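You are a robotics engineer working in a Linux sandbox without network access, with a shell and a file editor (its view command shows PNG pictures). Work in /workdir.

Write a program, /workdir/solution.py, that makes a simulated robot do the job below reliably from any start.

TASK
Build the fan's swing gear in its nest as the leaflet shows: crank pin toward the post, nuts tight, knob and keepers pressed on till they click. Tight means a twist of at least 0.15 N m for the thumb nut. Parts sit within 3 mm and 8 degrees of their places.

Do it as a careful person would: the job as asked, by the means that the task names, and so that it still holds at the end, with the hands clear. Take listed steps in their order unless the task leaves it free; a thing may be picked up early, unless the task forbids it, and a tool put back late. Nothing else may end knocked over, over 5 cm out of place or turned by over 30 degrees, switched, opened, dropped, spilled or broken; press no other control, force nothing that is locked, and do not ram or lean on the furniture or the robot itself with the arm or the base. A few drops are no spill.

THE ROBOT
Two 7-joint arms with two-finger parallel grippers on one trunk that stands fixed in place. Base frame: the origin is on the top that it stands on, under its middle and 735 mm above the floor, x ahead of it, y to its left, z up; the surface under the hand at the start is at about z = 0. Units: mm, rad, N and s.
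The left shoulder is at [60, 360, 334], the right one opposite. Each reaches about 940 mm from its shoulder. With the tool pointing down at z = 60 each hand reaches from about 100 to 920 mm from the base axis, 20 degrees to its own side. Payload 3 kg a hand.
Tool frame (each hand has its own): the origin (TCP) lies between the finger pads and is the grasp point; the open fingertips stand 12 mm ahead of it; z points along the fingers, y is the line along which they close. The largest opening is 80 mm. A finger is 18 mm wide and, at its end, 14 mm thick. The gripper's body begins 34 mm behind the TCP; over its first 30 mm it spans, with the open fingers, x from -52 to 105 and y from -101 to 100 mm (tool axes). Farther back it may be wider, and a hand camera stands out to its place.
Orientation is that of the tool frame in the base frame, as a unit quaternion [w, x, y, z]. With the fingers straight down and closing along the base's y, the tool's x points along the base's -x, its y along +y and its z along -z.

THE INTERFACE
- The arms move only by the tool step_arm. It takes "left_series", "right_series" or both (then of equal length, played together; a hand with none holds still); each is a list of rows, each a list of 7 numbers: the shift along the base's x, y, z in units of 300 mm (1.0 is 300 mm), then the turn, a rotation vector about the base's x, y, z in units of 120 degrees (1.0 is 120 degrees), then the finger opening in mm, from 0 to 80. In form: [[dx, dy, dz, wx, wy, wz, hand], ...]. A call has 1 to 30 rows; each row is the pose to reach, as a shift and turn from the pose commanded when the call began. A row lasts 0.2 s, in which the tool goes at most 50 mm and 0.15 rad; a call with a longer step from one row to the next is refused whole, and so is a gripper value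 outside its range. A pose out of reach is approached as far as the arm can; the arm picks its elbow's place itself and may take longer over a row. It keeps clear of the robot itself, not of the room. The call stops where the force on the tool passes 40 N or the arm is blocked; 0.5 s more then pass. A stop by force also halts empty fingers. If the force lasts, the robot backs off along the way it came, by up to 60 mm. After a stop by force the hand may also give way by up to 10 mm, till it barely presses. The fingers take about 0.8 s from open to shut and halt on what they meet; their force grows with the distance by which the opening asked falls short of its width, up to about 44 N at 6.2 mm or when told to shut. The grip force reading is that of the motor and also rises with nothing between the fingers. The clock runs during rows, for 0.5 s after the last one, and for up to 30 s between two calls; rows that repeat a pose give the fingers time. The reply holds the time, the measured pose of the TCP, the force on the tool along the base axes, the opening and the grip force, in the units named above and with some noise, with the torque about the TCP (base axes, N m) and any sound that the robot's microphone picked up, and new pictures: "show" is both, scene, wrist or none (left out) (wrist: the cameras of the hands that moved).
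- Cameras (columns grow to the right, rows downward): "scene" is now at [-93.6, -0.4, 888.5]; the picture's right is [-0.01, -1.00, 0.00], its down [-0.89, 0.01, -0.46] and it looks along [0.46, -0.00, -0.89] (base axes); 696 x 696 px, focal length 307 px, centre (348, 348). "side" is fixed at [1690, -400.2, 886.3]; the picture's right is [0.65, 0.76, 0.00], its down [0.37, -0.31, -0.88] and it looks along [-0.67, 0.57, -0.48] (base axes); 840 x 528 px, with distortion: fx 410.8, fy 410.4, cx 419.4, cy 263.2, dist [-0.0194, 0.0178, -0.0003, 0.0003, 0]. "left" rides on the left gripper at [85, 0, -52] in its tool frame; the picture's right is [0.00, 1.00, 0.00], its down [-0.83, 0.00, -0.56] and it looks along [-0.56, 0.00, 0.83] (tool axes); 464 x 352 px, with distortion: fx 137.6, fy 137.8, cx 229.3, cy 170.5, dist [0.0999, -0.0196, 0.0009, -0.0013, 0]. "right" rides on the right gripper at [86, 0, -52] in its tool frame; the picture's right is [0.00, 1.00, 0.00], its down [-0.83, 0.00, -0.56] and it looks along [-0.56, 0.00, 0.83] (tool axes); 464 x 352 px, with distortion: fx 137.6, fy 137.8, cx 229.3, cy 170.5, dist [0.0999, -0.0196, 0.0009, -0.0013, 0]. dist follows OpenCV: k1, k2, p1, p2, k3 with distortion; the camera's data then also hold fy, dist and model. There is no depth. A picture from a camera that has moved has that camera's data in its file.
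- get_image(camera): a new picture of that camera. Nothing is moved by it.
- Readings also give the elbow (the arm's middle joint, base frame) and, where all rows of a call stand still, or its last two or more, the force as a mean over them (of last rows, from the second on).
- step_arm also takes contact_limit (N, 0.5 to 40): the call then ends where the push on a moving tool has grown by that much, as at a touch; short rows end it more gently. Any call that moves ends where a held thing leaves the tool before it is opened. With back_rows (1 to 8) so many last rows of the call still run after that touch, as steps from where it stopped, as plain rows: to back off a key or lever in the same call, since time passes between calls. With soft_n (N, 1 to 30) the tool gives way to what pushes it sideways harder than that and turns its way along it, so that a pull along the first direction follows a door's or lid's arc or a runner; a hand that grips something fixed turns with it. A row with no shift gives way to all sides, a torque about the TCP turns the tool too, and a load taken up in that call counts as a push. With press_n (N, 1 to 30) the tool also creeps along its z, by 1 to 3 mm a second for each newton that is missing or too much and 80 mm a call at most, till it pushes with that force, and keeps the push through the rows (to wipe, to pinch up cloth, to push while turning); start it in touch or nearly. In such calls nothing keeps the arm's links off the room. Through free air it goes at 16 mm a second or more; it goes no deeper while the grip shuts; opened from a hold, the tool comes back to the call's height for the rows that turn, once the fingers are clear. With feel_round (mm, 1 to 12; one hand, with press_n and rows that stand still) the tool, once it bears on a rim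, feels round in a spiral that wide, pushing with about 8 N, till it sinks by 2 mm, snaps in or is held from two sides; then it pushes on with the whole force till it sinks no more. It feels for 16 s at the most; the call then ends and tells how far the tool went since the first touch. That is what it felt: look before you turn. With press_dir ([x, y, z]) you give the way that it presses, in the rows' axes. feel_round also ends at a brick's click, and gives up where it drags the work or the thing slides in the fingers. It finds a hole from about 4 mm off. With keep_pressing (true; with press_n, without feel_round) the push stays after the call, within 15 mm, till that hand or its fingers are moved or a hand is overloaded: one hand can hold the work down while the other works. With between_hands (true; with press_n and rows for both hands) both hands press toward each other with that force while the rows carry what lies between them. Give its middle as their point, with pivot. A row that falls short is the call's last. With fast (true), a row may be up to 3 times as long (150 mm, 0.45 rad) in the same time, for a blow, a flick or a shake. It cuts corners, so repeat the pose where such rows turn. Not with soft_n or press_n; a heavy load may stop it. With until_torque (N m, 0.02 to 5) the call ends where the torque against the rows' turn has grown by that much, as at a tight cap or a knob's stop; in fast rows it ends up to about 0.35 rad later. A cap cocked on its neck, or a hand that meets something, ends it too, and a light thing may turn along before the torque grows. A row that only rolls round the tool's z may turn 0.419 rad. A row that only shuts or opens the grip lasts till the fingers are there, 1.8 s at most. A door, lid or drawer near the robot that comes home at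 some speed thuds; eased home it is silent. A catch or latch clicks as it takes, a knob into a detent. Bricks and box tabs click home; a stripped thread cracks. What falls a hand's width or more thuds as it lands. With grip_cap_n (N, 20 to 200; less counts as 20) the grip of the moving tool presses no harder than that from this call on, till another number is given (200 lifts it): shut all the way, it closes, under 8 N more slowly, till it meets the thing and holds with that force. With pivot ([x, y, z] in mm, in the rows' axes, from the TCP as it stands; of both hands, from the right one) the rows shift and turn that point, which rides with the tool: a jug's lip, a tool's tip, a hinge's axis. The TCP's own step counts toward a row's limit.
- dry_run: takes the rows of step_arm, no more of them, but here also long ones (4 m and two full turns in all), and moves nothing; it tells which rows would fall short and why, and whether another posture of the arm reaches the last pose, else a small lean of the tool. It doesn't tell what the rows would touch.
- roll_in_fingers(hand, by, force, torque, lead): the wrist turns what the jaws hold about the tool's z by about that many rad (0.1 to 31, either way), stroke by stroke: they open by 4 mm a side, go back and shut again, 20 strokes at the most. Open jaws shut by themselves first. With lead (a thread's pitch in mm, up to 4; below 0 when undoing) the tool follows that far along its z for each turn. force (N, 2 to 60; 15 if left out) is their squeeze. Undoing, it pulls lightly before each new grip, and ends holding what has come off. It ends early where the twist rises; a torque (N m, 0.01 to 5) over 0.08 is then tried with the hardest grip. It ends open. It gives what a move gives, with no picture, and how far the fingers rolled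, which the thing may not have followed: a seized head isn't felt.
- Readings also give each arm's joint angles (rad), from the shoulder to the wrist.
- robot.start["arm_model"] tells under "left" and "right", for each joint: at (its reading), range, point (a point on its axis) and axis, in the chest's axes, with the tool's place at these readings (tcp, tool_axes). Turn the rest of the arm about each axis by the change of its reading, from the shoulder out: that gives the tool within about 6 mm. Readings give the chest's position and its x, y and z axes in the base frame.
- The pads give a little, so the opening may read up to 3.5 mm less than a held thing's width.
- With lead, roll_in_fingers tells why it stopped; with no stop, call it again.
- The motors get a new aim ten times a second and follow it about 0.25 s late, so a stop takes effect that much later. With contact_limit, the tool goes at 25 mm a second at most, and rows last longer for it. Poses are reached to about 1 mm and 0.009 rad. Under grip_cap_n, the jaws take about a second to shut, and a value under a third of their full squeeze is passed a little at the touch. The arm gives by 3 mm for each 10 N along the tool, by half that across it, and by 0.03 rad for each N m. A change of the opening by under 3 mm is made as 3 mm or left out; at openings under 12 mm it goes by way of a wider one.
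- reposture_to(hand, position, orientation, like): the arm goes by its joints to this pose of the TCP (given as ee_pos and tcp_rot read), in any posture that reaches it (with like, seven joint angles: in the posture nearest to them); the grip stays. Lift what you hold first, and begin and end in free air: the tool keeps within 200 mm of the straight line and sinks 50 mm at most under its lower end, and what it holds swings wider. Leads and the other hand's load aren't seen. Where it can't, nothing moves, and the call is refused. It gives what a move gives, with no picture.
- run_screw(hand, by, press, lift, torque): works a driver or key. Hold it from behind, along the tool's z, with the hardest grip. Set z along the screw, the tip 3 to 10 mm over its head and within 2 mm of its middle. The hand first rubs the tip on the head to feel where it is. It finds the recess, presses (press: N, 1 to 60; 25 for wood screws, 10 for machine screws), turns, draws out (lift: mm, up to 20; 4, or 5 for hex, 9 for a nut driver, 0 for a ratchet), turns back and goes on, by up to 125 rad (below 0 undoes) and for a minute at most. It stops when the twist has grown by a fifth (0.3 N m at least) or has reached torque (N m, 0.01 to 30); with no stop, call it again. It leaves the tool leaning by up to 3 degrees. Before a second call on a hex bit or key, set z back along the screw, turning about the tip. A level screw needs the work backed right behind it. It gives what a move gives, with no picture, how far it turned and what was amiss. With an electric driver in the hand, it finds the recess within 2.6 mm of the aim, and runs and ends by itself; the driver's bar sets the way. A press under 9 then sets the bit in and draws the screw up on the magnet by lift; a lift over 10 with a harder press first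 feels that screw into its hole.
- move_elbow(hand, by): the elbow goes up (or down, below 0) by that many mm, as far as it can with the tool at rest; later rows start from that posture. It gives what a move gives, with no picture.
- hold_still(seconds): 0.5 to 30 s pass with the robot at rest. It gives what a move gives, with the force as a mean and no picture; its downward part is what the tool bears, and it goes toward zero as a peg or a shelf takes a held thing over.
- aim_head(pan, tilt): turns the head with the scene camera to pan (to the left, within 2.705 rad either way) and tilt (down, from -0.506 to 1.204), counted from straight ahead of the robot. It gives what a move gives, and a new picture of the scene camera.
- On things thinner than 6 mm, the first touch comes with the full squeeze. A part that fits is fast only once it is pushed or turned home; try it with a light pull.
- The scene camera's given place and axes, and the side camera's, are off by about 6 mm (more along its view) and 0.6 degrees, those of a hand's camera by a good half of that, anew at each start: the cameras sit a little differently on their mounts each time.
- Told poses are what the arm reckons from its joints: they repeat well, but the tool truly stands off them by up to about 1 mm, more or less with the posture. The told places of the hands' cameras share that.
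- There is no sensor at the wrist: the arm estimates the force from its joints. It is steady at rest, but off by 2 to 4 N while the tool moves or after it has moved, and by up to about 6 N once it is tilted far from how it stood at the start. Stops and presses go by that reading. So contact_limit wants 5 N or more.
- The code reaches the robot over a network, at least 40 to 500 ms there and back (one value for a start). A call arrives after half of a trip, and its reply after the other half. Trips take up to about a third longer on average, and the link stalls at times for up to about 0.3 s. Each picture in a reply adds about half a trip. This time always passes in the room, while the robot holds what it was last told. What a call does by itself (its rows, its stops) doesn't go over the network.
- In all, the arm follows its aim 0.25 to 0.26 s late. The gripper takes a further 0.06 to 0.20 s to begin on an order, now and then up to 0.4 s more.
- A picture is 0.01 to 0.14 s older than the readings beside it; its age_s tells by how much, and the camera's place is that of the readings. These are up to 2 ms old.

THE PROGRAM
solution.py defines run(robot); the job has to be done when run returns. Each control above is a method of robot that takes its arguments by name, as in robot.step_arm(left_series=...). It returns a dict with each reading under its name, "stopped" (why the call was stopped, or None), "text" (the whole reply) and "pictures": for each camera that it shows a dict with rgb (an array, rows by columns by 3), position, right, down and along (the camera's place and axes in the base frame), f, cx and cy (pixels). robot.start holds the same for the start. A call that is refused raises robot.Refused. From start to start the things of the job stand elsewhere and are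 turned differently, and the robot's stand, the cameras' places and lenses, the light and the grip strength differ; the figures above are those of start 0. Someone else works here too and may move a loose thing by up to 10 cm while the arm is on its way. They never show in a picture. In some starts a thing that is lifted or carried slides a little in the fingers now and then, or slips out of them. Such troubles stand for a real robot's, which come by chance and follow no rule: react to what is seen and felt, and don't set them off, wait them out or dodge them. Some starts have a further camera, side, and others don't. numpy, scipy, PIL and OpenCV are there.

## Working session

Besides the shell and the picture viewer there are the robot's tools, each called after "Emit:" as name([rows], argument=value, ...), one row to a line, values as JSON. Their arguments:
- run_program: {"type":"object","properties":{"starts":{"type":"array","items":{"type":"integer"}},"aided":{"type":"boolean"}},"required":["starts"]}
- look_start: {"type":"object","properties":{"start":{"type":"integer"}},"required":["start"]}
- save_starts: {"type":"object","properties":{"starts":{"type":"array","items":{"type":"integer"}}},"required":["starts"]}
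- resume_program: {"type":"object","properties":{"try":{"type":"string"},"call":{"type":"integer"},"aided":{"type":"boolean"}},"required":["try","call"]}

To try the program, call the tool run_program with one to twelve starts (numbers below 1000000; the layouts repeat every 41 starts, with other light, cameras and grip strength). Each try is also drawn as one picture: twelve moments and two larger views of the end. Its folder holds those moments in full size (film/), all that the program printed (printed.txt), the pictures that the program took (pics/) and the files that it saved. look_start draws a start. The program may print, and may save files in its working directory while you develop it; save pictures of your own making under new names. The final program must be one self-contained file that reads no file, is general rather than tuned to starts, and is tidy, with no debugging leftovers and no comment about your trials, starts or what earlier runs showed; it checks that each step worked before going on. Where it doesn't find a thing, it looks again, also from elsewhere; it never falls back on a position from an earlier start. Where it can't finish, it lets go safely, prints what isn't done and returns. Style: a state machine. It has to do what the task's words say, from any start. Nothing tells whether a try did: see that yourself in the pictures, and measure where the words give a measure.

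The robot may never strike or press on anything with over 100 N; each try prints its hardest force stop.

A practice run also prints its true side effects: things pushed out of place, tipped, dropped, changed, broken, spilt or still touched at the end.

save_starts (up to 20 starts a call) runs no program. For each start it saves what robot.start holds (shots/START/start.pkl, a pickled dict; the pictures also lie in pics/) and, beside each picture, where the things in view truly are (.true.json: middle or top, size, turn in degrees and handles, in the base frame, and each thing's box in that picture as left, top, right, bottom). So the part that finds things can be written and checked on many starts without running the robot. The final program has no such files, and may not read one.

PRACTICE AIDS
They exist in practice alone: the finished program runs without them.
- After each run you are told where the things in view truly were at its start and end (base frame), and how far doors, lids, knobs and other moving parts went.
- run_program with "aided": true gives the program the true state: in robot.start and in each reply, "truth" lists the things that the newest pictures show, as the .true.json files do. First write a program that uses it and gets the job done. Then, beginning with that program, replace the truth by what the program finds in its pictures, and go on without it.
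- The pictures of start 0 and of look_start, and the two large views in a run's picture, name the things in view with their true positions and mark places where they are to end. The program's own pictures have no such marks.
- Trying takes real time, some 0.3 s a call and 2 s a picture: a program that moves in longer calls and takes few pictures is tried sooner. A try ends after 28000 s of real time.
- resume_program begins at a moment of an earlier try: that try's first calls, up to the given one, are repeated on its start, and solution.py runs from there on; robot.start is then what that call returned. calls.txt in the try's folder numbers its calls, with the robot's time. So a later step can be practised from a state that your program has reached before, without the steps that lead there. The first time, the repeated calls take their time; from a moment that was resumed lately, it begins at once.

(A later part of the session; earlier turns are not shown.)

```bash
cd /workdir && cat src/90_job.py
```

```text
# ---------------------------------------------------------------- the job

CALIBRATION_VIEWS = rad([(-30, 41, 28), (45, 11, 28), (100, 45, 10), (165, 26, 40)])
NUT_PITCH, NUT_TRAVEL, NUT_TCP, NUT_OPENING = 1.0, 6.05, 15.0, 36
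NUT_LEAD = NUT_PITCH / (2 * np.pi)
TIGHT, TOO_TIGHT = 0.17, 0.6
STROKES = (2.0, 0.12, 0.12, 0.12, 0.12, 0.12, 0.12)
PUSHES = (15, 22, 30)
PIN_GRIP = vec(CRANK_THROW, 0, 57 + FINGERTIP)
BOSS = Shape(Cylinder(10.9, 45, 49.5))
PIN, CAPPED_PIN = Shape(CRANK.shape.solids[-1]), Shape(Cylinder(6.5, 54.3, 65.3, (CRANK_THROW, 0)))
CRANK_STEP, LINK_STEP, KEEPER_STEP = ([kind for kind, _ in STEPS].index(kind) for kind in (CRANK, LINK, KEEPER))
GLARE = 0.68
MOST_SETBACKS = 12


class Job:
    """The state machine. Each state is a method that returns the next state."""

    def __init__(self, robot):
        self.robot, self.cell = robot, Cell(robot)
        self.scout = Scout(self.cell)
        self.calibrated = self.tight = False
        self.step = self.setbacks = self.blocks = self.proud = 0
        self.shunned = []
        self.part = self.plan = self.held = self.goal = self.last_seen = None

    def run(self):
        state = self.find_case
        while state:
            try:
                state = state()
            except (Trouble, self.robot.Refused, ValueError, IndexError, cv2.error) as trouble:
                print(f'Step {self.step + 1}: {trouble}')
                self.setbacks += 1
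                state = self.recover
            if state and self.setbacks > MOST_SETBACKS:
                state = self.give_up()

    @property
    def kind(self):
        return STEPS[self.step][0]

    @property
    def seat(self):
        return self.cell.case.pose @ STEPS[self.step][1]

    @property
    def arm(self):
        return self.cell.arms[self.cell.active]

    # -- getting to know the table

    def find_case(self):
        cell = self.cell
        for hand, slant in product(HANDS, rad([25, 10])):
            if cell.find_case(cell.look_at(cell.board((0, 0, 10)), 300, slant + 0.05 * self.setbacks, hands=[hand])):
                return self.calibrate
        raise Trouble('the gear case is not to be seen')

    def calibrate(self):
        cell = self.cell
        pictures = [cell.look_at(cell.board((0, -10, 25)), 150, slant, sight, hands=[hand], yaw=yaw * MIRROR[hand][1])
                    for hand in HANDS for yaw, slant, sight in CALIBRATION_VIEWS]
        support = cell.calibrate(pictures)
        dev('  calibrated', round(support, 2), cell.board.p, np.degrees(cell.board.yaw))  #DEV
        if support < 0.45:
            raise Trouble('the pictures of the gear case do not agree')
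        self.calibrated = True
        cell.loose = [Part(kind, cell.board @ kind.home) for kind, _ in STEPS if kind.home is not None]
        return self.survey

    def survey(self):
        """Maps the parts that are missing.

        One that is nowhere on the table may have fallen into its seat, or else lie where the map shows another.
        """
        cell = self.cell
        self.scout.survey(self.last_seen)
        if any(part.kind is self.kind for part in cell.loose):
            return self.choose
        self.setbacks += 1
        if self.setbacks > 3:
            cell.loose = [part for part in cell.loose if part.kind.home is not None]
        self.part, self.goal = Part(self.kind, self.seat), self.seat
        cell.fitted.append(self.part)
        return self.verify

    def lose_track(self):
        """Takes the part off the map, to be looked for again."""
        cell, self.last_seen = self.cell, self.part.centre
        cell.loose, cell.fitted = ([part for part in parts if part is not self.part] for parts in (cell.loose, cell.fitted))
        self.part = self.held = None

    def next_step(self):
        self.step, self.setbacks, self.shunned, self.tight = self.step + 1, 0, [], False
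        self.part = self.last_seen = None
        return self.true_crank if self.step in (LINK_STEP, KEEPER_STEP, len(STEPS)) else self.choose

    # -- picking

    def choose(self):
        cell = self.cell
        if self.step == len(STEPS):
            return self.finish if self.all_clicked() else self.press_on_top
        planners = [Planner(cell, part, self.seat, self.shunned) for part in cell.loose if part.kind is self.kind]
        if not planners:
            return self.survey
        found = best_of(planner.to_seat() for planner in planners)
        if found is None or (self.shunned and found[0] > 5):
            found = best_of([found, *(planner.to_open_board() for planner in planners)])
        if found is None:
            self.part = planners[0].part
            raise Trouble(f'no grip on the {self.kind.name}')
        self.plan, self.part, self.blocks = found[1], found[1].part, 0
        dev('  plan', round(found[0], 2), self.plan.to_seat, self.plan.hand, dt(self.part.pose @ self.plan.grip.pose), '->', dt(self.plan.goal @ self.plan.grip.pose))  #DEV
        return self.approach

    def approach(self):
        """Stops just above the part and checks that it still lies as mapped."""
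        cell, part, grip = self.cell, self.part, self.plan.grip
        tool = part.pose @ grip.pose
        self.shunned.append((self.plan.hand, tool))
        cell.travel(self.plan.hand, self.plan.pick_posture)
        above = max(part.points[:, 2].max(), cell.board.p[2] + 12) + 7 - tool(hand_corners(self.plan.opening))[:, 2].min()
        self.arm.come_down(tool, above, opening=self.plan.opening, contact_limit=14)
        picture = cell.photo(cell.active)
        lying = abs(part.pose.axis[2]) < 0.9
        spread = (0.7, 0.7, 0, 0, 0, 0.02) if lying and part.kind is not SHAFT else (2, 2, 0.5, 0, 0, 0.05 * (lying or part.kind.fits is not None))
        pose, support = fit_body(part, [picture], spread, cell.things(part))
        dev('  near', pose.p - part.pose.p, np.degrees(rot_log(pose.R @ part.pose.R.T)), round(support, 2), Part(part.kind, pose).centre, true(picture, part.kind))  #DEV
        if support < 0.33 or np.linalg.norm(pose(part.shape.centre) - part.centre) > 2.5 + 0.5 * self.setbacks:
            raise Trouble(f'the {part.kind.name} is not where it was')
        part.pose = pose
        self.arm.go((pose @ grip.pose).raised(above))
        return self.grip

    def grip(self):
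        cell, arm, part, grip = self.cell, self.arm, self.part, self.plan.grip
        tool = part.pose @ grip.pose
        tips = tool(fingertips(self.plan.opening))
        if part.pose.axis[2] < 0.7 and (tips[:, 2] - cell.ground(tips)).min() < 1.5:
            arm.move(tool.raised(-4), 1, hold=1, contact_limit=6)
            dev('  touched', arm.tool.p - tool.p, arm.force)  #DEV
        else:
            arm.move(tool, 5, hold=1, contact_limit=10)
        if arm.aim.p[2] > tool.p[2] + 2:
            raise Trouble('the fingers met something on the way down')
        arm.set_opening(0)
        dev('  width', arm.width, arm.force, arm.tool.p - (part.pose @ grip.pose).p)  #DEV
        self.check_grip()
        held = arm.tool.inv() @ part.pose
        self.held = held.shifted(-held(grip.pose.p) * (0, 1, 0))
        cell.loose.remove(part)
        arm.load = self.held(part.shape.creases[0][::5])
        self.in_hand(cell.photo(arm.hand))  #DEV
        return self.carry

    def in_hand(self, picture):  #DEV
        part = Part(self.kind, picture.tool @ self.held)  #DEV
        dev('  in hand TRUE', [((t[0] - part.centre) @ picture.tool.R, t[1:]) for t in true(picture, part.kind) if np.linalg.norm(t[0] - part.centre) < 25])  #DEV

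    def grips_part(self):
        return abs(self.arm.width - self.plan.grip.width + 1) < 2.5

    def check_grip(self):
        if not self.grips_part():
            raise Trouble(f'the fingers do not hold the {self.kind.name}')

    def carry(self):
        self.cell.travel(self.plan.hand, self.plan.place_posture)
        self.check_grip()
        self.goal = self.plan.goal
        self.arm.come_down(self.goal @ self.held.inv(), self.kind.entry + 8 if self.plan.to_seat else 20, contact_limit=12)
        return self.align if self.plan.to_seat else self.set_down

    def let_go(self):
        arm = self.arm
        self.part.pose, self.held = arm.tool @ self.held, None
        arm.load = np.zeros((0, 3))
        arm.set_opening(self.plan.grip.narrow)

    def lower_to_board(self):
        self.arm.move(self.goal.raised(-1) @ self.held.inv(), 2, hold=1, contact_limit=6)
        self.let_go()
        self.arm.rise()

    def set_down(self):
        """Puts the part on the board, to be picked again in a better way."""
        self.setbacks, self.shunned = self.setbacks + 1, []
        self.lower_to_board()
        self.lose_track()
        self.scout.inspect(self.kind, self.last_seen)
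        return self.choose

    # -- fitting

    def align(self):
        """Brings the part right over its seat, by a picture that shows both."""
        cell, arm, part = self.cell, self.arm, self.part
        in_case = cell.case.pose.inv() @ self.plan.goal
        for _ in range(3):
            self.check_grip()
            picture = cell.photo(arm.hand)
            part.pose = picture.tool @ self.held
            self.in_hand(picture)  #DEV
            case, support = fit_body(cell.case, [picture], (1, 1, 1, 0.003, 0.003, 0.003), [part, *cell.fitted],
                                     reaches=(3, 2, 1.5, 1.5))
            self.goal = case @ in_case
            dev('  case', case.p - cell.case.pose.p, round(support, 2), 'error', self.goal.p - part.pose.p, np.degrees(rot_log(self.goal.R @ part.pose.R.T)))  #DEV
            if np.linalg.norm((self.goal.p - part.pose.p)[:2]) < 0.4:
                break
            arm.go(self.goal.raised(self.kind.entry + 4) @ part.pose.inv() @ arm.aim, hold=1)
        return self.insert

    def offset(self):
        """How far the part in the hand is from its seat."""
        return self.arm.tool.p - (self.goal @ self.held.inv()).p

    def straighten(self):
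        """Takes back most of a sideways drift, so that nothing is left leaning."""
        drift = self.offset() * (1, 1, 0)
        self.arm.move(self.arm.aim.shifted(-unit(drift) * max(np.linalg.norm(drift) - 0.7, 0)), 1, hold=1)

    def insert(self):
        """Lowers the part till it bears. A few mm may be left over where it has slid down in the fingers."""
        arm, kind = self.arm, self.kind
        arm.move(arm.aim.raised(-self.offset()[2] - 2), 2, hold=1, contact_limit=7)
        dev('  short by', round(self.offset()[2], 2), self.offset()[:2], arm.force)  #DEV
        self.check_grip()
        if self.offset()[2] > kind.proud + 1.5:
            arm.press(10, 2, feel_round=3 + 2 * self.blocks)
            dev('  felt, short by', round(self.offset()[2], 2), self.offset()[:2], arm.force, extra(self.cell.reply))  #DEV
            self.check_grip()
            if self.offset()[2] > max(kind.proud + 3.5, 5.5):
                raise Trouble(f'the {kind.name} does not go in')
            self.straighten()
        return {NUT: self.screw, KNOB: self.press, KEEPER: self.press}.get(kind, self.release)

    def leave_in_seat(self):
        self.part.pose, self.held = self.goal, None
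        self.arm.load = np.zeros((0, 3))
        self.cell.fitted.append(self.part)

    def release(self):
        self.leave_in_seat()
        self.arm.set_opening(self.plan.grip.narrow)
        return self.verify

    def screw(self):
        """Runs the nut down its stud. The hand drifts as it rolls, so it is set right between the runs."""
        if self.held is None:
            self.cell.hover(self.goal.p + NUT_TCP * UP, HEADINGS, self.proud, NUT_OPENING)
        else:
            self.leave_in_seat()
            self.proud = NUT_TRAVEL
        arm = self.arm
        for _ in range(4):
            rolled, tight = arm.roll(float(np.clip(self.proud / NUT_LEAD + 2, 3, 31)), 0.2, NUT_PITCH)
            self.proud -= rolled * NUT_LEAD
            dev('  rolled', rolled, tight, arm.tool.p - self.goal.p)  #DEV
            tool = tool_pose(self.goal.p + (NUT_TCP + max(self.proud, 0)) * UP, tool_yaw(arm.aim))
            arm.move(tool, 3, hold=1, opening=NUT_OPENING, contact_limit=10)
            if self.proud < (1 if tight else 0):
                break
        return self.tighten

    def tighten(self):
        """Turns the nut on with the full grip. Its twist is read at rest, as the drop when the fingers let go."""
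        arm, stud = self.arm, self.goal.p
        for stroke in 3 * STROKES:
            if stroke == max(STROKES):
                arm.wind_back(sum(STROKES) + 0.3, stud)
            arm.set_opening(0)
            if abs(arm.width - NUT.width + 1) > 2.5:
                raise Trouble('the fingers do not hold the nut')
            arm.turn(-stroke, stud, until_torque=TOO_TIGHT)
            loaded = arm.twist
            dev('  twist', stroke, round(loaded, 3), arm.width, arm.reading('finger_force'), arm.tool.p - stud, arm.q[6])  #DEV
            arm.set_opening(NUT_OPENING)
            dev('    drop', round(loaded - arm.twist, 3))  #DEV
            self.tight = loaded - arm.twist > TIGHT
            if self.tight:
                return self.verify
        raise Trouble('the nut does not get tight')

    def push_fits(self):
        """The push-on parts that are on their pins, or being put there, the latest first."""
        parts = self.cell.fitted + [self.part] * (self.held is not None)
        return [part for part in reversed(parts) if part.kind in CAPS]

    def all_clicked(self):
        return self.cell.clicked >= len(self.push_fits())

    def push_till_click(self, forces):
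        """Pushes harder and harder, and then eases off. A force of None is the most that the arm gives."""
        arm = self.arm
        for force in forces:
            if not self.all_clicked():
                if force:
                    arm.press(force, 8)
                else:
                    arm.move(arm.aim.raised(-18), 2, hold=1)
                dev('  pressed', force, arm.tool.p - self.goal.p, arm.force, extra(self.cell.reply)[1:])  #DEV
        arm.press(7, 6)
        dev('  eased', arm.tool.p - self.goal.p, arm.force)  #DEV

    def press(self):
        self.push_till_click(PUSHES)
        self.straighten()
        return self.release

    def press_on_top(self):
        """Presses with the shut fingertips on the parts of which one has not clicked."""
        self.setbacks += 1
        for part in self.push_fits():
            if not self.all_clicked():
                top = self.cell.hover(part.pose((0, 0, part.kind.height + FINGERTIP)), HEADINGS, part.kind.proud + 6, 0)
                self.arm.move(top.raised(-2), 2, hold=1, contact_limit=7)
                dev('  touch', self.arm.tool.p - top.p)  #DEV
                self.push_till_click((*PUSHES, None))
        if not self.all_clicked() and self.setbacks > 2:
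            print('No click was heard, though the knob and keepers were pressed as hard as the arm can.')
            self.cell.clicked = len(self.push_fits())
        return self.verify if self.part else self.true_crank

    def verify(self):
        """Looks whether the part sits in its seat, and decides what is still to be done with it."""
        part, kind = self.part, self.kind
        found, support = self.scout.near(part)
        seated = support > 0.3 and found.lies_at(part.pose)
        on_pin = support > 0.3 and np.linalg.norm((found.centre - part.centre)[:2]) < 2.5
        if kind is NUT and on_pin and not (seated and self.tight):
            self.setbacks, self.proud = self.setbacks + 1, max(found.centre[2] - part.centre[2], 0)
            return self.screw
        if kind in CAPS and on_pin:
            return self.next_step if self.all_clicked() else self.press_on_top
        if seated and (self.tight or not kind.proud):
            return self.next_step
        print(f'Step {self.step + 1}: the {kind.name} is not in its seat')
        self.lose_track()
        self.setbacks, self.tight = self.setbacks + 1, False
        if support > 0.45:
            self.cell.loose.append(found)
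        return self.survey

    # -- the crank's turn

    def crank_turn(self, picture, pin, span):
        """How doubtful a picture of the crank is, the pose of its boss, and the turn of the pin from there.

        Glare on the lid makes it as bright as the boss, and then the edges mislead.
        """
        cell, crank = self.cell, self.cell.fitted[CRANK_STEP]
        others = [body for body in cell.things(crank) if body.distance(crank.pose((CRANK_THROW, 0, 62))) > 0]
        seat = cell.case.pose @ STEPS[CRANK_STEP][1]
        boss, boss_support = fit_body(Body(BOSS, seat), [picture], (1.5, 1.5, 0.3, 0, 0, 0), others + [Body(pin, seat)], reaches=(3, 2, 1.5, 1.5))
        on_boss, on_lid = (picture.brightness(boss(circle(radius, (0, 0, 49.5))[0])) for radius in (9, 15))
        turns = rad(np.arange(-span, span + 1, 3))
        shifts = rot_z(turns) @ (CRANK_THROW * seat.R[:, 0]) - CRANK_THROW * seat.R[:, 0]
        turn = turns[picture.edge_match(Body(pin, boss), shifts, others).argmax()]
        pose, support = fit_body(Body(pin, boss @ Pose(R=rot_z(turn))), [picture], (0.2, 1, 0.3, 0, 0, 0), others,
                                 boss.R @ rot_z(turn), (2, 1.5, 1.5))
        x, y, _ = boss.inv()(pose((CRANK_THROW, 0, 0)))
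        dev('  crank', np.degrees(turn), np.degrees(np.arctan2(y, x)).round(1), boss.p - seat.p, round(boss_support, 2), round(support, 2), round(on_lid / on_boss, 2), true(picture, CRANK))  #DEV
        doubt = 2 * (min(support, boss_support) < 0.3) + on_lid / on_boss
        return doubt, boss, np.arctan2(y, x)

    def true_crank(self):
        """Checks that the crank pin still points at the post, and turns the crank back if not."""
        cell, seat = self.cell, self.cell.case.pose @ STEPS[CRANK_STEP][1]
        pin, span = CAPPED_PIN if self.step > KEEPER_STEP else PIN, 45 if self.step > LINK_STEP else 180
        for _ in range(4):
            views = []
            for side in (0, np.pi):
                if not views or views[0][0] > GLARE:
                    tool = cell.hover(seat(PIN_GRIP), [seat.yaw + side], 16, 30)
                    views.append(self.crank_turn(cell.photo(cell.active), pin, span))
            doubt, boss, turn = min(views, key=lambda view: view[0])
            if doubt > 2 or abs(turn) < rad(3 if doubt < GLARE else 9):
                return self.choose
            self.turn_crank(tool, boss, turn)
        print('The crank pin may not point quite at the post.')
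        return self.choose

    def turn_crank(self, tool, crank, turn):
        """Takes the pin between the fingertips and moves it round toward the post."""
        arm, stroke = self.arm, np.clip(turn, -0.7, 0.7)
        at_pin = Pose(crank(rot_z(turn) @ PIN_GRIP), rot_z(stroke) @ tool.R)
        arm.go(at_pin.raised(16))
        arm.go(at_pin, 4, hold=1, contact_limit=8)
        arm.set_opening(0)
        arm.turn(-stroke, crank.p)
        arm.set_opening(30)

    # -- the end, and setbacks

    def finish(self):
        for arm in self.cell.arms.values():
            arm.withdraw()
        print('The swing gear is built.')

    def put_aside(self):
        self.part.pose = self.arm.tool @ self.held
        self.plan = Planner(self.cell, self.part, self.seat, []).put_aside(self.plan)

    def recover(self):
        """Gets the hand clear, and goes on from what it still holds."""
        if not self.calibrated:
            return self.find_case
        if self.held is not None and self.grips_part():
            self.arm.rise()
            self.blocks += 1
            if self.blocks > 1:
                self.put_aside()
            return self.carry
        if self.held is not None:
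            self.let_go()
        self.arm.set_opening(max(self.arm.opening, self.arm.width + 8))
        self.arm.rise()
        if self.part in self.cell.fitted:
            return self.verify
        if self.part is not None:
            self.lose_track()
        return self.survey if self.step < len(STEPS) else self.finish

    def give_up(self):
        """Puts down what the hand holds, clears the table and says what is left."""
        with suppress(Trouble, self.robot.Refused):
            if self.held is not None and self.grips_part():
                self.arm.rise()
                self.put_aside()
                self.carry()
                self.lower_to_board()
        for arm in self.cell.arms.values():
            with suppress(Trouble, self.robot.Refused):
                arm.set_opening(max(arm.opening, arm.width + 8))
                arm.withdraw()
        print('Not done:', ', '.join(kind.name for kind, _ in STEPS[self.step:]) or 'the last check')
```

```bash
cd /workdir && cat src/30_shapes.py src/35_parts.py; cat dev/harness.py dev/load.py dev/run_full.py
```

```text
# ---------------------------------------------------------------- shapes

class Cylinder:
    """An upright cylinder with an optional bore."""

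    def __init__(self, radius, z0, z1, at=(0, 0), bore=0.0):
        self.radius, self.z0, self.z1, self.at, self.bore = radius, z0, z1, vec(*at), bore
        self.holes = [(*at, bore)] if bore else []

    def distance(self, points):
        r = np.hypot(points[..., 0] - self.at[0], points[..., 1] - self.at[1])
        out = np.maximum(r - self.radius, self.bore - r) if self.bore else r - self.radius
        along = np.maximum(self.z0 - points[..., 2], points[..., 2] - self.z1)
        return np.hypot(np.maximum(out, 0), np.maximum(along, 0)) + np.minimum(np.maximum(out, along), 0)

    def creases(self):
        return [circle(r, (*self.at, z)) for r in (self.radius, self.bore) if r for z in (self.z0, self.z1)]

    @cached_property
    def hull(self):
        return np.vstack([circle(self.radius, (*self.at, z))[0][::2] for z in (self.z0, self.z1)])

    def outline(self, eye):
        x, y = eye[:2] - self.at
        sides = np.arctan2(y, x) + vec(1, -1) * np.arccos(self.radius / max(self.radius, np.hypot(x, y)))
        feet = self.at + self.radius * np.stack([np.cos(sides), np.sin(sides)], 1)
        return [segment((*foot, self.z0), (*foot, self.z1)) for foot in feet]


class Box:
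    """A box along the axes, with optional upright holes given as (x, y, radius)."""

    def __init__(self, x, y, z, holes=()):
        self.low, self.high = np.sort(np.array([x, y, z], float)).T
        self.z0, self.z1, self.holes = self.low[2], self.high[2], holes

    def distance(self, points):
        out = np.maximum(self.low - points, points - self.high)
        distance = np.linalg.norm(np.maximum(out, 0), axis=-1) + np.minimum(out.max(-1), 0)
        for x, y, radius in self.holes:
            distance = np.maximum(distance, radius - np.hypot(points[..., 0] - x, points[..., 1] - y))
        return distance

    def creases(self):
        corners = [np.where(pick, self.high, self.low) for pick in np.ndindex(2, 2, 2)]
        sides = [segment(corners[i], corners[i + bit]) for bit in (1, 2, 4) for i in range(8) if not i & bit]
        return sides + [circle(radius, (x, y, self.high[2])) for x, y, radius in self.holes]

    @cached_property
    def hull(self):
        return self.grid(40)

    def outline(self, eye):
        return []

    def grid(self, spacing):
        """Points on its faces."""
        axes = [np.linspace(a, b, int((b - a) / spacing) + 2) for a, b in zip(self.low, self.high)]
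        points = np.stack(np.meshgrid(*axes), -1).reshape(-1, 3)
        return points[self.distance(points) > -0.01]


def circle(radius, centre):
    a = np.linspace(0, 2 * np.pi, int(np.clip(6 * radius, 16, 64)), endpoint=False)
    return (centre + radius * np.stack([np.cos(a), np.sin(a), 0 * a], 1),
            np.stack([-np.sin(a), np.cos(a), 0 * a], 1))


def segment(a, b):
    a, b = vec(*a), vec(*b)
    count = int(min(np.linalg.norm(b - a) / 1.5, 32))
    along = (np.arange(count)[:, None] + 0.5) / max(count, 1)
    return a + along * (b - a), 0 * along + unit(b - a)


def peepholes(solid, eye):
    """For each hole through a solid, the points round what an eye sees through it."""
    for x, y, radius in solid.holes:
        ends = np.array([circle(radius, (x, y, z))[0] for z in (solid.z0, solid.z1)])
        crossing = ends + (eye - ends) * (ends[::-1] - ends)[..., 2:] / ((eye - ends)[..., 2:] + 1e-6)
        through = np.linalg.norm(crossing[..., :2] - (x, y), axis=-1) < radius
        if through.sum() > 2:
            yield ends[through]


def joined(curves):
    return np.vstack([p for p, _ in curves]), np.vstack([t for _, t in curves])


class Shape:
    """A union of solids, with the edges that a camera can see of it."""

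    def __init__(self, *solids):
        self.solids = solids

    def distance(self, points):
        return np.min([solid.distance(points) for solid in self.solids], 0)

    def all_creases(self):
        return joined([curve for solid in self.solids for curve in solid.creases()])

    def is_crease(self, points, tangents):
        """False where the solids join flush, or the point lies inside."""
        u = unit(np.cross(tangents, (0.3, 0.5, 0.8)))
        a = np.linspace(0, 2 * np.pi, 16, endpoint=False)[:, None, None]
        share = (self.distance(points + 0.3 * (np.cos(a) * u + np.sin(a) * np.cross(tangents, u))) < 0).mean(0)
        return (np.abs(share - 0.5) > 0.15) & (share < 0.9) & (share > 0.1)

    @cached_property
    def creases(self):
        points, tangents = self.all_creases()
        keep = self.is_crease(points, tangents)
        return points[keep], tangents[keep]

    @cached_property
    def centre(self):
        return (self.creases[0].min(0) + self.creases[0].max(0)) / 2

    @cached_property
    def radius(self):
        return np.linalg.norm(self.creases[0] - self.centre, axis=1).max()

    @cached_property
    def undersides(self):
        """The directions that point down when it lies on a flat top."""
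        return ConvexHull(np.vstack([solid.hull for solid in self.solids] + [self.creases[0]])).equations[:, :3]

    def edges(self, eye):
        return joined([self.creases] + [curve for solid in self.solids for curve in solid.outline(eye)])


class Body:
    """A shape at a pose."""

    def __init__(self, shape, pose, colour='grey'):
        self.shape, self.pose, self.colour = shape, pose, colour

    @property
    def centre(self):
        return self.pose(self.shape.centre)

    @property
    def points(self):
        return self.pose(self.shape.creases[0])

    def distance(self, points):
        return self.shape.distance(self.pose.inv()(points))

    def laid_down(self):
        """The nearest pose in which it would lie on a flat top."""
        normals = self.shape.undersides @ self.pose.R.T
        down = normals[normals[:, 2].argmin()]
        return self.pose.turned(rot_vec(unit(np.cross(UP, down)) * angle_between(down, -UP)), self.centre)

    def gap(self, points, limit):
        """The least distance to some points, up to a limit."""
        near = points[np.linalg.norm(points - self.centre, axis=1) < self.shape.radius + limit]
        return self.distance(near).min(initial=limit)

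    def hides(self, points, eye):
        """Which points lie behind this body as seen from eye."""
        points, eye = self.pose.inv()(points), self.pose.inv()(eye)
        toward, length = unit(eye - points), np.linalg.norm(eye - points, axis=1)
        travelled, hidden = np.full(len(points), 1.2), np.zeros(len(points), bool)
        live = np.flatnonzero(np.linalg.norm(np.cross(self.shape.centre - points, toward), axis=1) < self.shape.radius)
        while len(live):
            gap = self.shape.distance(points[live] + travelled[live, None] * toward[live])
            hidden[live] = gap < -0.15
            travelled[live] += np.maximum(gap, 1.5)
            live = live[~hidden[live] & (travelled[live] < length[live] - 25)]
        return hidden


FINGERTIP = 12.0


def hand_solids(opening):
    """The gripper in its tool frame: body, camera, the lump opposite it, and the fingers."""
    solids = [Box((-30, 30), (-101, 101), (-100, -34)), Box((70, 105), (-20, 20), (-75, -50)),
              Box((-52, -30), (-20, 20), (-90, -44))]
    for side in (1, -1):
        for x, y, z in ((9, (0, 14), (-6, FINGERTIP)), (10, (3, 22), (-20, -6)), (11, (6, 27), (-34, -20))):
            solids.append(Box((-x, x), side * (opening / 2 + vec(*y)), z))
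    return solids


def fingertips(opening):
    return list(product((-9, 9), (-opening / 2 - 14, opening / 2 + 14), [FINGERTIP]))


@lru_cache
def hand_corners(opening):
    return np.vstack([box.grid(1000) for box in hand_solids(opening)])


@lru_cache
def hand_points(opening):
    """Points on the gripper's surface, in its tool frame."""
    solids = hand_solids(opening)
    return np.vstack([box.grid(6) for box in solids[:3]] + [box.grid(4) for box in solids[3:]])


# ---------------------------------------------------------------- the parts
# The board's frame has its origin in the middle of the board's top; the case's frame is the same while
# the case sits in its nest. The post is toward -y. Each round part has its axis along its own z.

BOARD_TOP, WALL_Y = 12.0, -660.0
SPINDLE_Y, AXLE_Y, CRANK_Y, POST_Y, SLOT_Y, STUD_X, CRANK_THROW = 32.0, 6.0, -24.0, -88.0, 51.4, 41.0, 7.0
SIDES = (1, -1)

CASE = Shape(
    Box((-29, 29), (-53, 63), (0, 12), holes=[(0, y, 2.7) for y in (SPINDLE_Y, AXLE_Y, CRANK_Y)]),
    Box((-29, 29), (-53, -50), (12, 26)), Box((-29, 29), (60, 63), (12, 26)), Box((-11, 11), (-99, -53), (0, 8)),
    Cylinder(6, 8, 52, (0, POST_Y)), Cylinder(2.9, 52, 66, (0, POST_Y)),
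    *[Box((26 * s, 29 * s), y, (12, top)) for s in SIDES
      for y, top in (((-53, 46.9), 26), ((46.9, 55.9), 17.2), ((55.9, 63), 26))],
    *[Cylinder(r, z0, z1, (STUD_X * s, 0)) for s in SIDES for r, z0, z1 in ((8, 0, 45), (2.7, 45, 61))])
FIXTURES = [
    Shape(Box((-20, 20), (63.5, 77), (0, 10)), Box((-15, 15), (-113, -99.5), (0, 10)),
          *[Box((29.5 * s, 43 * s), y, (0, 10)) for s in SIDES for y in ((-50, -18), (8, 40))]),
    Shape(*[Box((x - 1.5, x + 1.5), (158, 182), (0, 15)) for x in (-88, -31)]),
    *[Shape(Box((x - 13, x + 13), (y - 13, y + 13), (0, 9))) for x, y in ((-90, 250), (-90, 320), (30, 240))],
    Shape(*[Box((-32, -18), (y - 4, y + 4), (0, 8)) for y in (-178.5, -221.5)]),
    Shape(Cylinder(3.7, 0, 3.5, (-100, -170)))]
BOARD = Shape(Box((-160, 160), (-420, 420), (-BOARD_TOP, 0)))
BOARD_SIDES = Shape(Box((-160, 160), (-420, 420), (-30, -7)))
LABEL = Shape(Box((-159, -137), (-57, 57), (-1, 0)))
TABLE = Box((-410, 300), (WALL_Y + 8, 515), (-100, 200))
LEAFLET, LEAFLET_PLACE = Shape(Box((0, 200), (-228, 228), (0, 305))), Pose((171, 0, -BOARD_TOP), rot_y(rad(29)))


class Kind:
    """A kind of part.

    grip is the point that goes between the pads and width what they close on; spare lists the height and
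    width of other places by which it can be taken. entry is how far above its
    seat the part first meets anything, and proud how far above it rests till it is screwed or pressed on.
    sides are the headings from which it can be gripped (None: any), and fits the turns about its z that
    leave it looking the same (None: any). tilt is how its z leans when it rests on the bare board, and
    home is its pose in its holder.
    """

    def __init__(self, name, colour, solids, grip, width, entry, proud=0, sides=None, fits=None, two_ended=False,
                 tilt=0, home=None, spare=()):
        self.name, self.colour, self.shape = name, colour, Shape(*solids)
        self.grip, self.width, self.entry, self.proud = vec(*grip), width, entry, proud
        self.sides, self.fits, self.two_ended, self.tilt, self.home = sides, fits, two_ended, rad(tilt), home
        self.spare, self.flip = spare, Pose().turned(rot_y(np.pi), self.shape.centre)
        self.height = np.ptp(self.shape.creases[0][:, 2])
        self.girth = np.sort(np.ptp(self.shape.creases[0], axis=0))[1]


ALONG_X, ALONG_Y = rot_y(np.pi / 2), rot_z(-np.pi / 2)
SHAFT = Kind('worm shaft', 'grey', [Cylinder(6.8, -47, -31.5), Cylinder(3.8, -31.5, 36), Cylinder(5.5, -24, 24)],
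             (0, 0, -41), 14, 11, tilt=90, home=Pose((-60, 170, 14), ALONG_X), spare=[(0, 11)])
AXLE = Kind('idler axle', 'brass', [Cylinder(2.7, 0, 38.6)],
            (0, 0, 30), 5.5, 9, two_ended=True, tilt=90, home=Pose((-90, 320, 0)), spare=[(19, 5.5), (39, 5.5)])
SPINDLE = Kind('clutch spindle', 'grey',
               [Cylinder(2.7, 0, 9), Cylinder(7.7, 9, 15), Cylinder(3.9, 15, 54.5), Cylinder(2.7, 54.5, 63)],
               (0, 0, 42), 8, 9, tilt=90, home=Pose((-90, 250, 0)), spare=[(12, 15.4), (29, 8), (52, 8)])
IDLER = Kind('idler gear', 'red', [Cylinder(18, 0, 6.2, bore=2.9), Cylinder(8.1, 6.2, 22.3, bore=2.9)],
             (0, 0, 18), 16, 30, spare=[(3, 35.5)])
CRANK = Kind('crank gear', 'grey',
             [Cylinder(2.7, 0, 16), Cylinder(22.2, 16, 22), Cylinder(5.8, 22, 39.5), Cylinder(10.9, 39.5, 49.5),
              Cylinder(2.7, 49.5, 63.3, (CRANK_THROW, 0))],
             (0, 0, 43.5), 22, 15, fits=[0], tilt=39, spare=[(19, 44)])
WORM_GEAR = Kind('worm gear', 'green', [Cylinder(14.1, 0, 6.1, bore=3.9), Cylinder(7.6, 6.1, 15.6, bore=3.9)],
                 (0, 0, 14), 15, 48, spare=[(3, 28)])
SPRING = Kind('clutch spring', 'grey', [Cylinder(6.1, 0, 9.7, bore=4.7)], (0, 0, 8), 12.5, 32, two_ended=True)
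LID = Kind('lid', 'grey',
           [Box((-63, 53), (-29, 29), (19, 22), holes=[(-SPINDLE_Y, 0, 4.6), (-CRANK_Y, 0, 11.7)]),
            Box((-63, -60), (-29, 29), (0, 19)), Box((50, 53), (-29, 29), (0, 19)),
            *[Box((-63, 53), (26 * s, 29 * s), (0, 19)) for s in SIDES],
            *[Box((-7, 7), (29 * s, 36 * s), (19, 22)) for s in SIDES],
            *[Cylinder(9, 19, 22, (0, STUD_X * s), bore=4.1) for s in SIDES]],
           (-23, 0, 13), 58, 21, sides=[0, 180], fits=[0])
NUT = Kind('thumb nut', 'brass', [Cylinder(6, 0, 4, bore=3.4), Cylinder(12.6, 4, 13, bore=3.4)],
           (0, 0, 9), 24.5, 13, proud=6.5)
LINK = Kind('link', 'grey',
            [Box((-23.5, 23.5), (-6, 6), (0, 5)), *[Cylinder(7.5, 0, 5, (28.5 * s, 0), bore=3.8) for s in SIDES]],
            (0, 0, 4.5), 12, 14, sides=[0, 180], fits=[0, 180], two_ended=True, home=Pose((-25, -200, 8), ALONG_Y))
KNOB = Kind('pull knob', 'grey', [Cylinder(10, 0, 6, bore=3), Cylinder(10, 6, 17.6)], (0, 0, 13), 20, 9, proud=2.5)
KEEPER = Kind('keeper', 'blue', [Cylinder(6.5, 0, 6, bore=3), Cylinder(6.5, 6, 11.6)], (0, 0, 8), 13, 9, proud=2)
CAPS = (KNOB, KEEPER)

# The leaflet's steps: each part and its seat in the case's frame.
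STEPS = [(SHAFT, Pose((0, SLOT_Y, 21), ALONG_X)),
         (AXLE, Pose((0, AXLE_Y, 3))), (SPINDLE, Pose((0, SPINDLE_Y, 3))),
         (IDLER, Pose((0, AXLE_Y, 12))),
         (CRANK, Pose((0, CRANK_Y, 3), ALONG_Y)), (WORM_GEAR, Pose((0, SPINDLE_Y, 18))),
         (SPRING, Pose((0, SPINDLE_Y, 34))),
         (LID, Pose((0, 0, 26), ALONG_Y)),
         (NUT, Pose((STUD_X, 0, 48))), (NUT, Pose((-STUD_X, 0, 48))),
         (LINK, Pose((0, (CRANK_Y - CRANK_THROW + POST_Y) / 2, 52.3), ALONG_Y)),
         (KNOB, Pose((0, SPINDLE_Y, 57.5))),
         (KEEPER, Pose((0, CRANK_Y - CRANK_THROW, 57.3))), (KEEPER, Pose((0, POST_Y, 57.3)))]


class Part(Body):
    def __init__(self, kind, pose):
        super().__init__(kind.shape, pose, kind.colour)
        self.kind = kind

    def lies_at(self, pose):
        return np.linalg.norm(self.centre - pose(self.shape.centre)) < 3 and angle_between(self.pose.axis, pose.axis) < rad(8)


import pickle,time,re,copy,io
np.set_printoptions(precision=2,suppress=True,linewidth=200)
DEV_SETBACKS=8;LOG=[];TRACE=[];CK={};TRUTH={};CALLS=[0]
KINDS={k.name:k for k,_ in STEPS}
TN={'gear case lid':'lid','swing link':'link','link keeper':'keeper'}
class Counted:
    def __init__(s,r): s.r=r; s.start=r.start; s.Refused=r.Refused
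    def __getattr__(s,n):
        f=getattr(s.r,n)
        def g(**k):
            try: r=f(**k)
            except s.Refused as e: TRACE.append((CALLS[0],n,k,'refused '+str(e))); raise
            CALLS[0]+=1; TRACE.append((CALLS[0],n,k,{a:b for a,b in r.items() if a!='pictures'}))
            snd=[l for l in r.get('text','').split('\n') if re.search('heard|slid|slip|left the|crack',l)]
            if snd: print('   SOUND',CALLS[0],snd)
            return r
        return g
def photo(s,hand):
    r=s.robot.get_image(camera=hand); d=r['pictures'][hand]
    p=Picture(d,s.lenses[hand],s.arms[hand].width); p.n=len(LOG); p.truth=r.get('truth')
    e=dict(hand=hand,data={**d,'rgb':cv2.imencode('.png',np.asarray(d['rgb']))[1]},opening=p.opening,truth=p.truth,tag=getattr(s,'tag',''),t=s.reply['time_s'],call=CALLS[0])
    with open('log.pkl','ab') as f: pickle.dump(e,f)
    LOG.append(0); return p
Cell.photo=photo
def pack(o):
    if isinstance(o,Pose): return ('#P',o.p,o.R)
    if isinstance(o,Part): return ('#Part',o.kind.name,pack(o.pose),{k:pack(v) for k,v in vars(o).items() if k not in('kind','pose','shape','colour')},id(o))
    if isinstance(o,Plan): return ('#Plan',{k:pack(v) for k,v in o._asdict().items()})
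    if isinstance(o,Grip): return ('#G',pack(o.pose),o.width)
    if isinstance(o,Kind): return ('#K',o.name)
    if isinstance(o,Picture): return ('#None',)
    if isinstance(o,(list,tuple)): return type(o)(pack(x) for x in o)
    if isinstance(o,dict): return {k:pack(v) for k,v in o.items()}
    return o
def unpack(o,memo):
    if isinstance(o,tuple) and o and isinstance(o[0],str) and o[0][0]=='#':
        if o[0]=='#None': return None
        if o[0]=='#P': return Pose(o[1],o[2])
        if o[0]=='#K': return KINDS[o[1]]
        if o[0]=='#Part':
            if o[4] not in memo:
                memo[o[4]]=Part(KINDS[o[1]],unpack(o[2],memo)); vars(memo[o[4]]).update(unpack(o[3],memo))
            return memo[o[4]]
        if o[0]=='#G': return Grip(unpack(o[1],memo),o[2],0)
        d=unpack(o[1],memo)
        if 'grasp' in d: d['grip']=Grip(d.pop('grasp'),d['part'].kind.width,0)
        d.setdefault('opening',d['grip'].wide)
        return Plan(**d)
    if isinstance(o,(list,tuple)): return type(o)(unpack(x,memo) for x in o)
    if isinstance(o,dict): return {k:unpack(v,memo) for k,v in o.items()}
    return o
def snapshot(j):
    c=j.cell
    return copy.deepcopy(pack(dict(job={k:v for k,v in vars(j).items() if k not in('robot','cell','scout') and not callable(v) or isinstance(v,Pose)},
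        cell={k:v for k,v in vars(c).items() if k not in('robot','reply','arms','lenses','case')},case=c.case.pose,reply={k:v for k,v in c.reply.items() if k!='pictures'},
        arms={h:{k:v for k,v in vars(a).items() if k not in('cell','robot')} for h,a in c.arms.items()},lenses={h:vars(l) for h,l in c.lenses.items()})))
def revive(robot,d):
    d=unpack(d,{}); j=Job.__new__(Job); c=j.cell=Cell.__new__(Cell); j.robot=c.robot=robot
    vars(j).update(d['job']); vars(c).update(d['cell']); c.reply=d['reply']; c.case=Body(CASE,d['case']); c.arms={}; c.lenses={}
    for h in HANDS:
        a=c.arms[h]=Arm.__new__(Arm); a.cell,a.robot=c,robot; vars(a).update(d['arms'][h])
        l=c.lenses[h]=Lens.__new__(Lens); vars(l).update(d['lenses'][h])
        if 'error' in vars(l): l.correction=nudge(vars(l).pop('error'))
    j.scout=Scout(c); return j
def restore(robot,run,call,state=None):
    ck=pickle.load(open(f'/workdir/runs/{run}/ck.pkl','rb')); CK.update({k:v for k,v in ck.items() if k[0]<=call})
    key=[k for k in ck if k[0]==call and state in(None,k[2])][0]; CALLS[0]=call
    j=revive(Counted(robot),ck[key]); return j,getattr(j,key[2])
def dump(j):
    pickle.dump(CK,open('ck.pkl','wb')); pickle.dump(TRACE,open('trace.pkl','wb'))
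def drive(j,state,until=None):
    try:
        while state:
            n=state.__name__; j.cell.tag=f'{j.step} {n}'; CK[CALLS[0],j.step,n]=snapshot(j)
            print(f'[{CALLS[0]}] t={j.cell.reply["time_s"]:.0f} cpu={time.process_time():.0f} pic={len(LOG)} step {j.step} {STEPS[j.step][0].name if j.step<len(STEPS) else ""}: {n}')
            if until and until(j,n): break
            try: state=state()
            except (Trouble,j.robot.Refused) as t:
                print('  TROUBLE',j.step,t); j.setbacks+=1; state=j.recover
            if state and j.setbacks>DEV_SETBACKS: print('  TROUBLE gave up'); state=j.give_up()
    finally: dump(j)
def extra(r):
    keys=('time_s','left_','right_','chest','head','truth','picture')
    return [l for l in r['text'].split('\n') if not l.startswith(keys)]
def true(p,kind): return [(np.array(t['centre']),t.get('yaw'),t.get('tilt')) for t in (p.truth or []) if TN.get(t['name'],t['name'])==kind.name]
def dt(t): return f'{t.p} yaw {np.degrees(tool_yaw(t)):.0f} lean {np.degrees(np.arcsin(t.R[2,0])):.0f}'
def dev(*a): print(*[re.sub(r'np\.float\d\d|array','',str(x)) for x in a],flush=True)
def practise(start):
    import sys,traceback
    out=sys.stdout; sys.stdout=open('dev.txt','w'); j,state,*until=start()
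    try: drive(j,state,*until)
    except Exception: traceback.print_exc(file=sys.stdout); traceback.print_exc(limit=-2,file=out)
    finally: sys.stdout.close(); sys.stdout=out
    print('step',j.step,'t',round(j.cell.reply['time_s']),'cpu',round(time.process_time()),[l[10:60] for l in open('dev.txt').read().split('\n') if 'TROUBLE' in l or 'in its seat' in l][:8])
import glob,pickle,sys,time
for f in sorted(glob.glob('/workdir/src/*.py')): exec(compile(open(f).read(),f,'exec'))
sys.path.insert(0,'/workdir/dev')
import view as V
np.set_printoptions(precision=2,suppress=True,linewidth=200)
def q2R(q): return Rotation.from_quat([q[1],q[2],q[3],q[0]]).as_matrix()
def overlay(p,B,half,n=400,centre=None,gain=1.1,dots=True):
    p.rgb; c=p.camera; d={**p.data,'position':c.p,'right':c.R[:,0],'down':c.R[:,1],'along':c.R[:,2]}
    Bs=B if isinstance(B,list) else [B]
    im,f=V.vcam(d,Bs[0].centre if centre is None else centre,half,n,gain)
    for b in Bs if dots else ():
        for u in f(b.pose(p.visible_edges(b,[o for o in Bs if o is not b])[0])): cv2.circle(im,tuple(np.clip((u*16),-1e6,1e6).astype(int).tolist()),10,(255,0,255),-1,cv2.LINE_AA,4)
    return im[:n,:n]
exec(open('/workdir/dev/harness.py').read())
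class NoRobot:
    start=None; Refused=Exception
def ck(run,call,state=None):
    return restore(NoRobot,run,call,state)[0]
def entries(run):
    f=open(f'/workdir/runs/{run}/log.pkl','rb')
    while f.peek(1):
        e=pickle.load(f)
        if isinstance(e,list): yield from e
        else: yield e
class Lazy(Picture):
    def __init__(s,data,lens,opening):
        s.data,s.lens,s.opening=data,lens,opening; s.told=camera_pose(data); s.tool=s.told@lens.on_tool.inv()
    @cached_property
    def rgb(s):
        if s.data['rgb'].ndim<3: s.data['rgb']=cv2.imdecode(s.data['rgb'],1)
        return np.asarray(s.data['rgb'],np.float32)
def pics(run,j):
    out=[]
    for e in entries(run):
        p=Lazy(e['data'],j.cell.lenses[e['hand']],e['opening']); p.truth,p.tag,p.hand,p.call=e['truth'],e['tag'],e['hand'],e['call']; p.n=len(out); out.append(p)
    for l in j.cell.lenses.values():
        if 'board_chroma' not in vars(l): l.board_chroma=np.median(np.vstack([j.cell.bare_board(p) for p in out if p.lens is l and p.tag in('cal','survey')] or [np.array([[.16,-.31]])]),0)
    return out
def dt(t): return f'{t.p} yaw {np.degrees(tool_yaw(t)):.0f} lean {np.degrees(np.arcsin(t.R[2,0])):.0f}'
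def last(run):
    c=pickle.load(open(f'/workdir/runs/{run}/ck.pkl','rb')); k=max(c); return revive(NoRobot,c[k])
def run(robot):
    def start():
        j=Job(Counted(robot)); return j,j.find_case
    practise(start)
```

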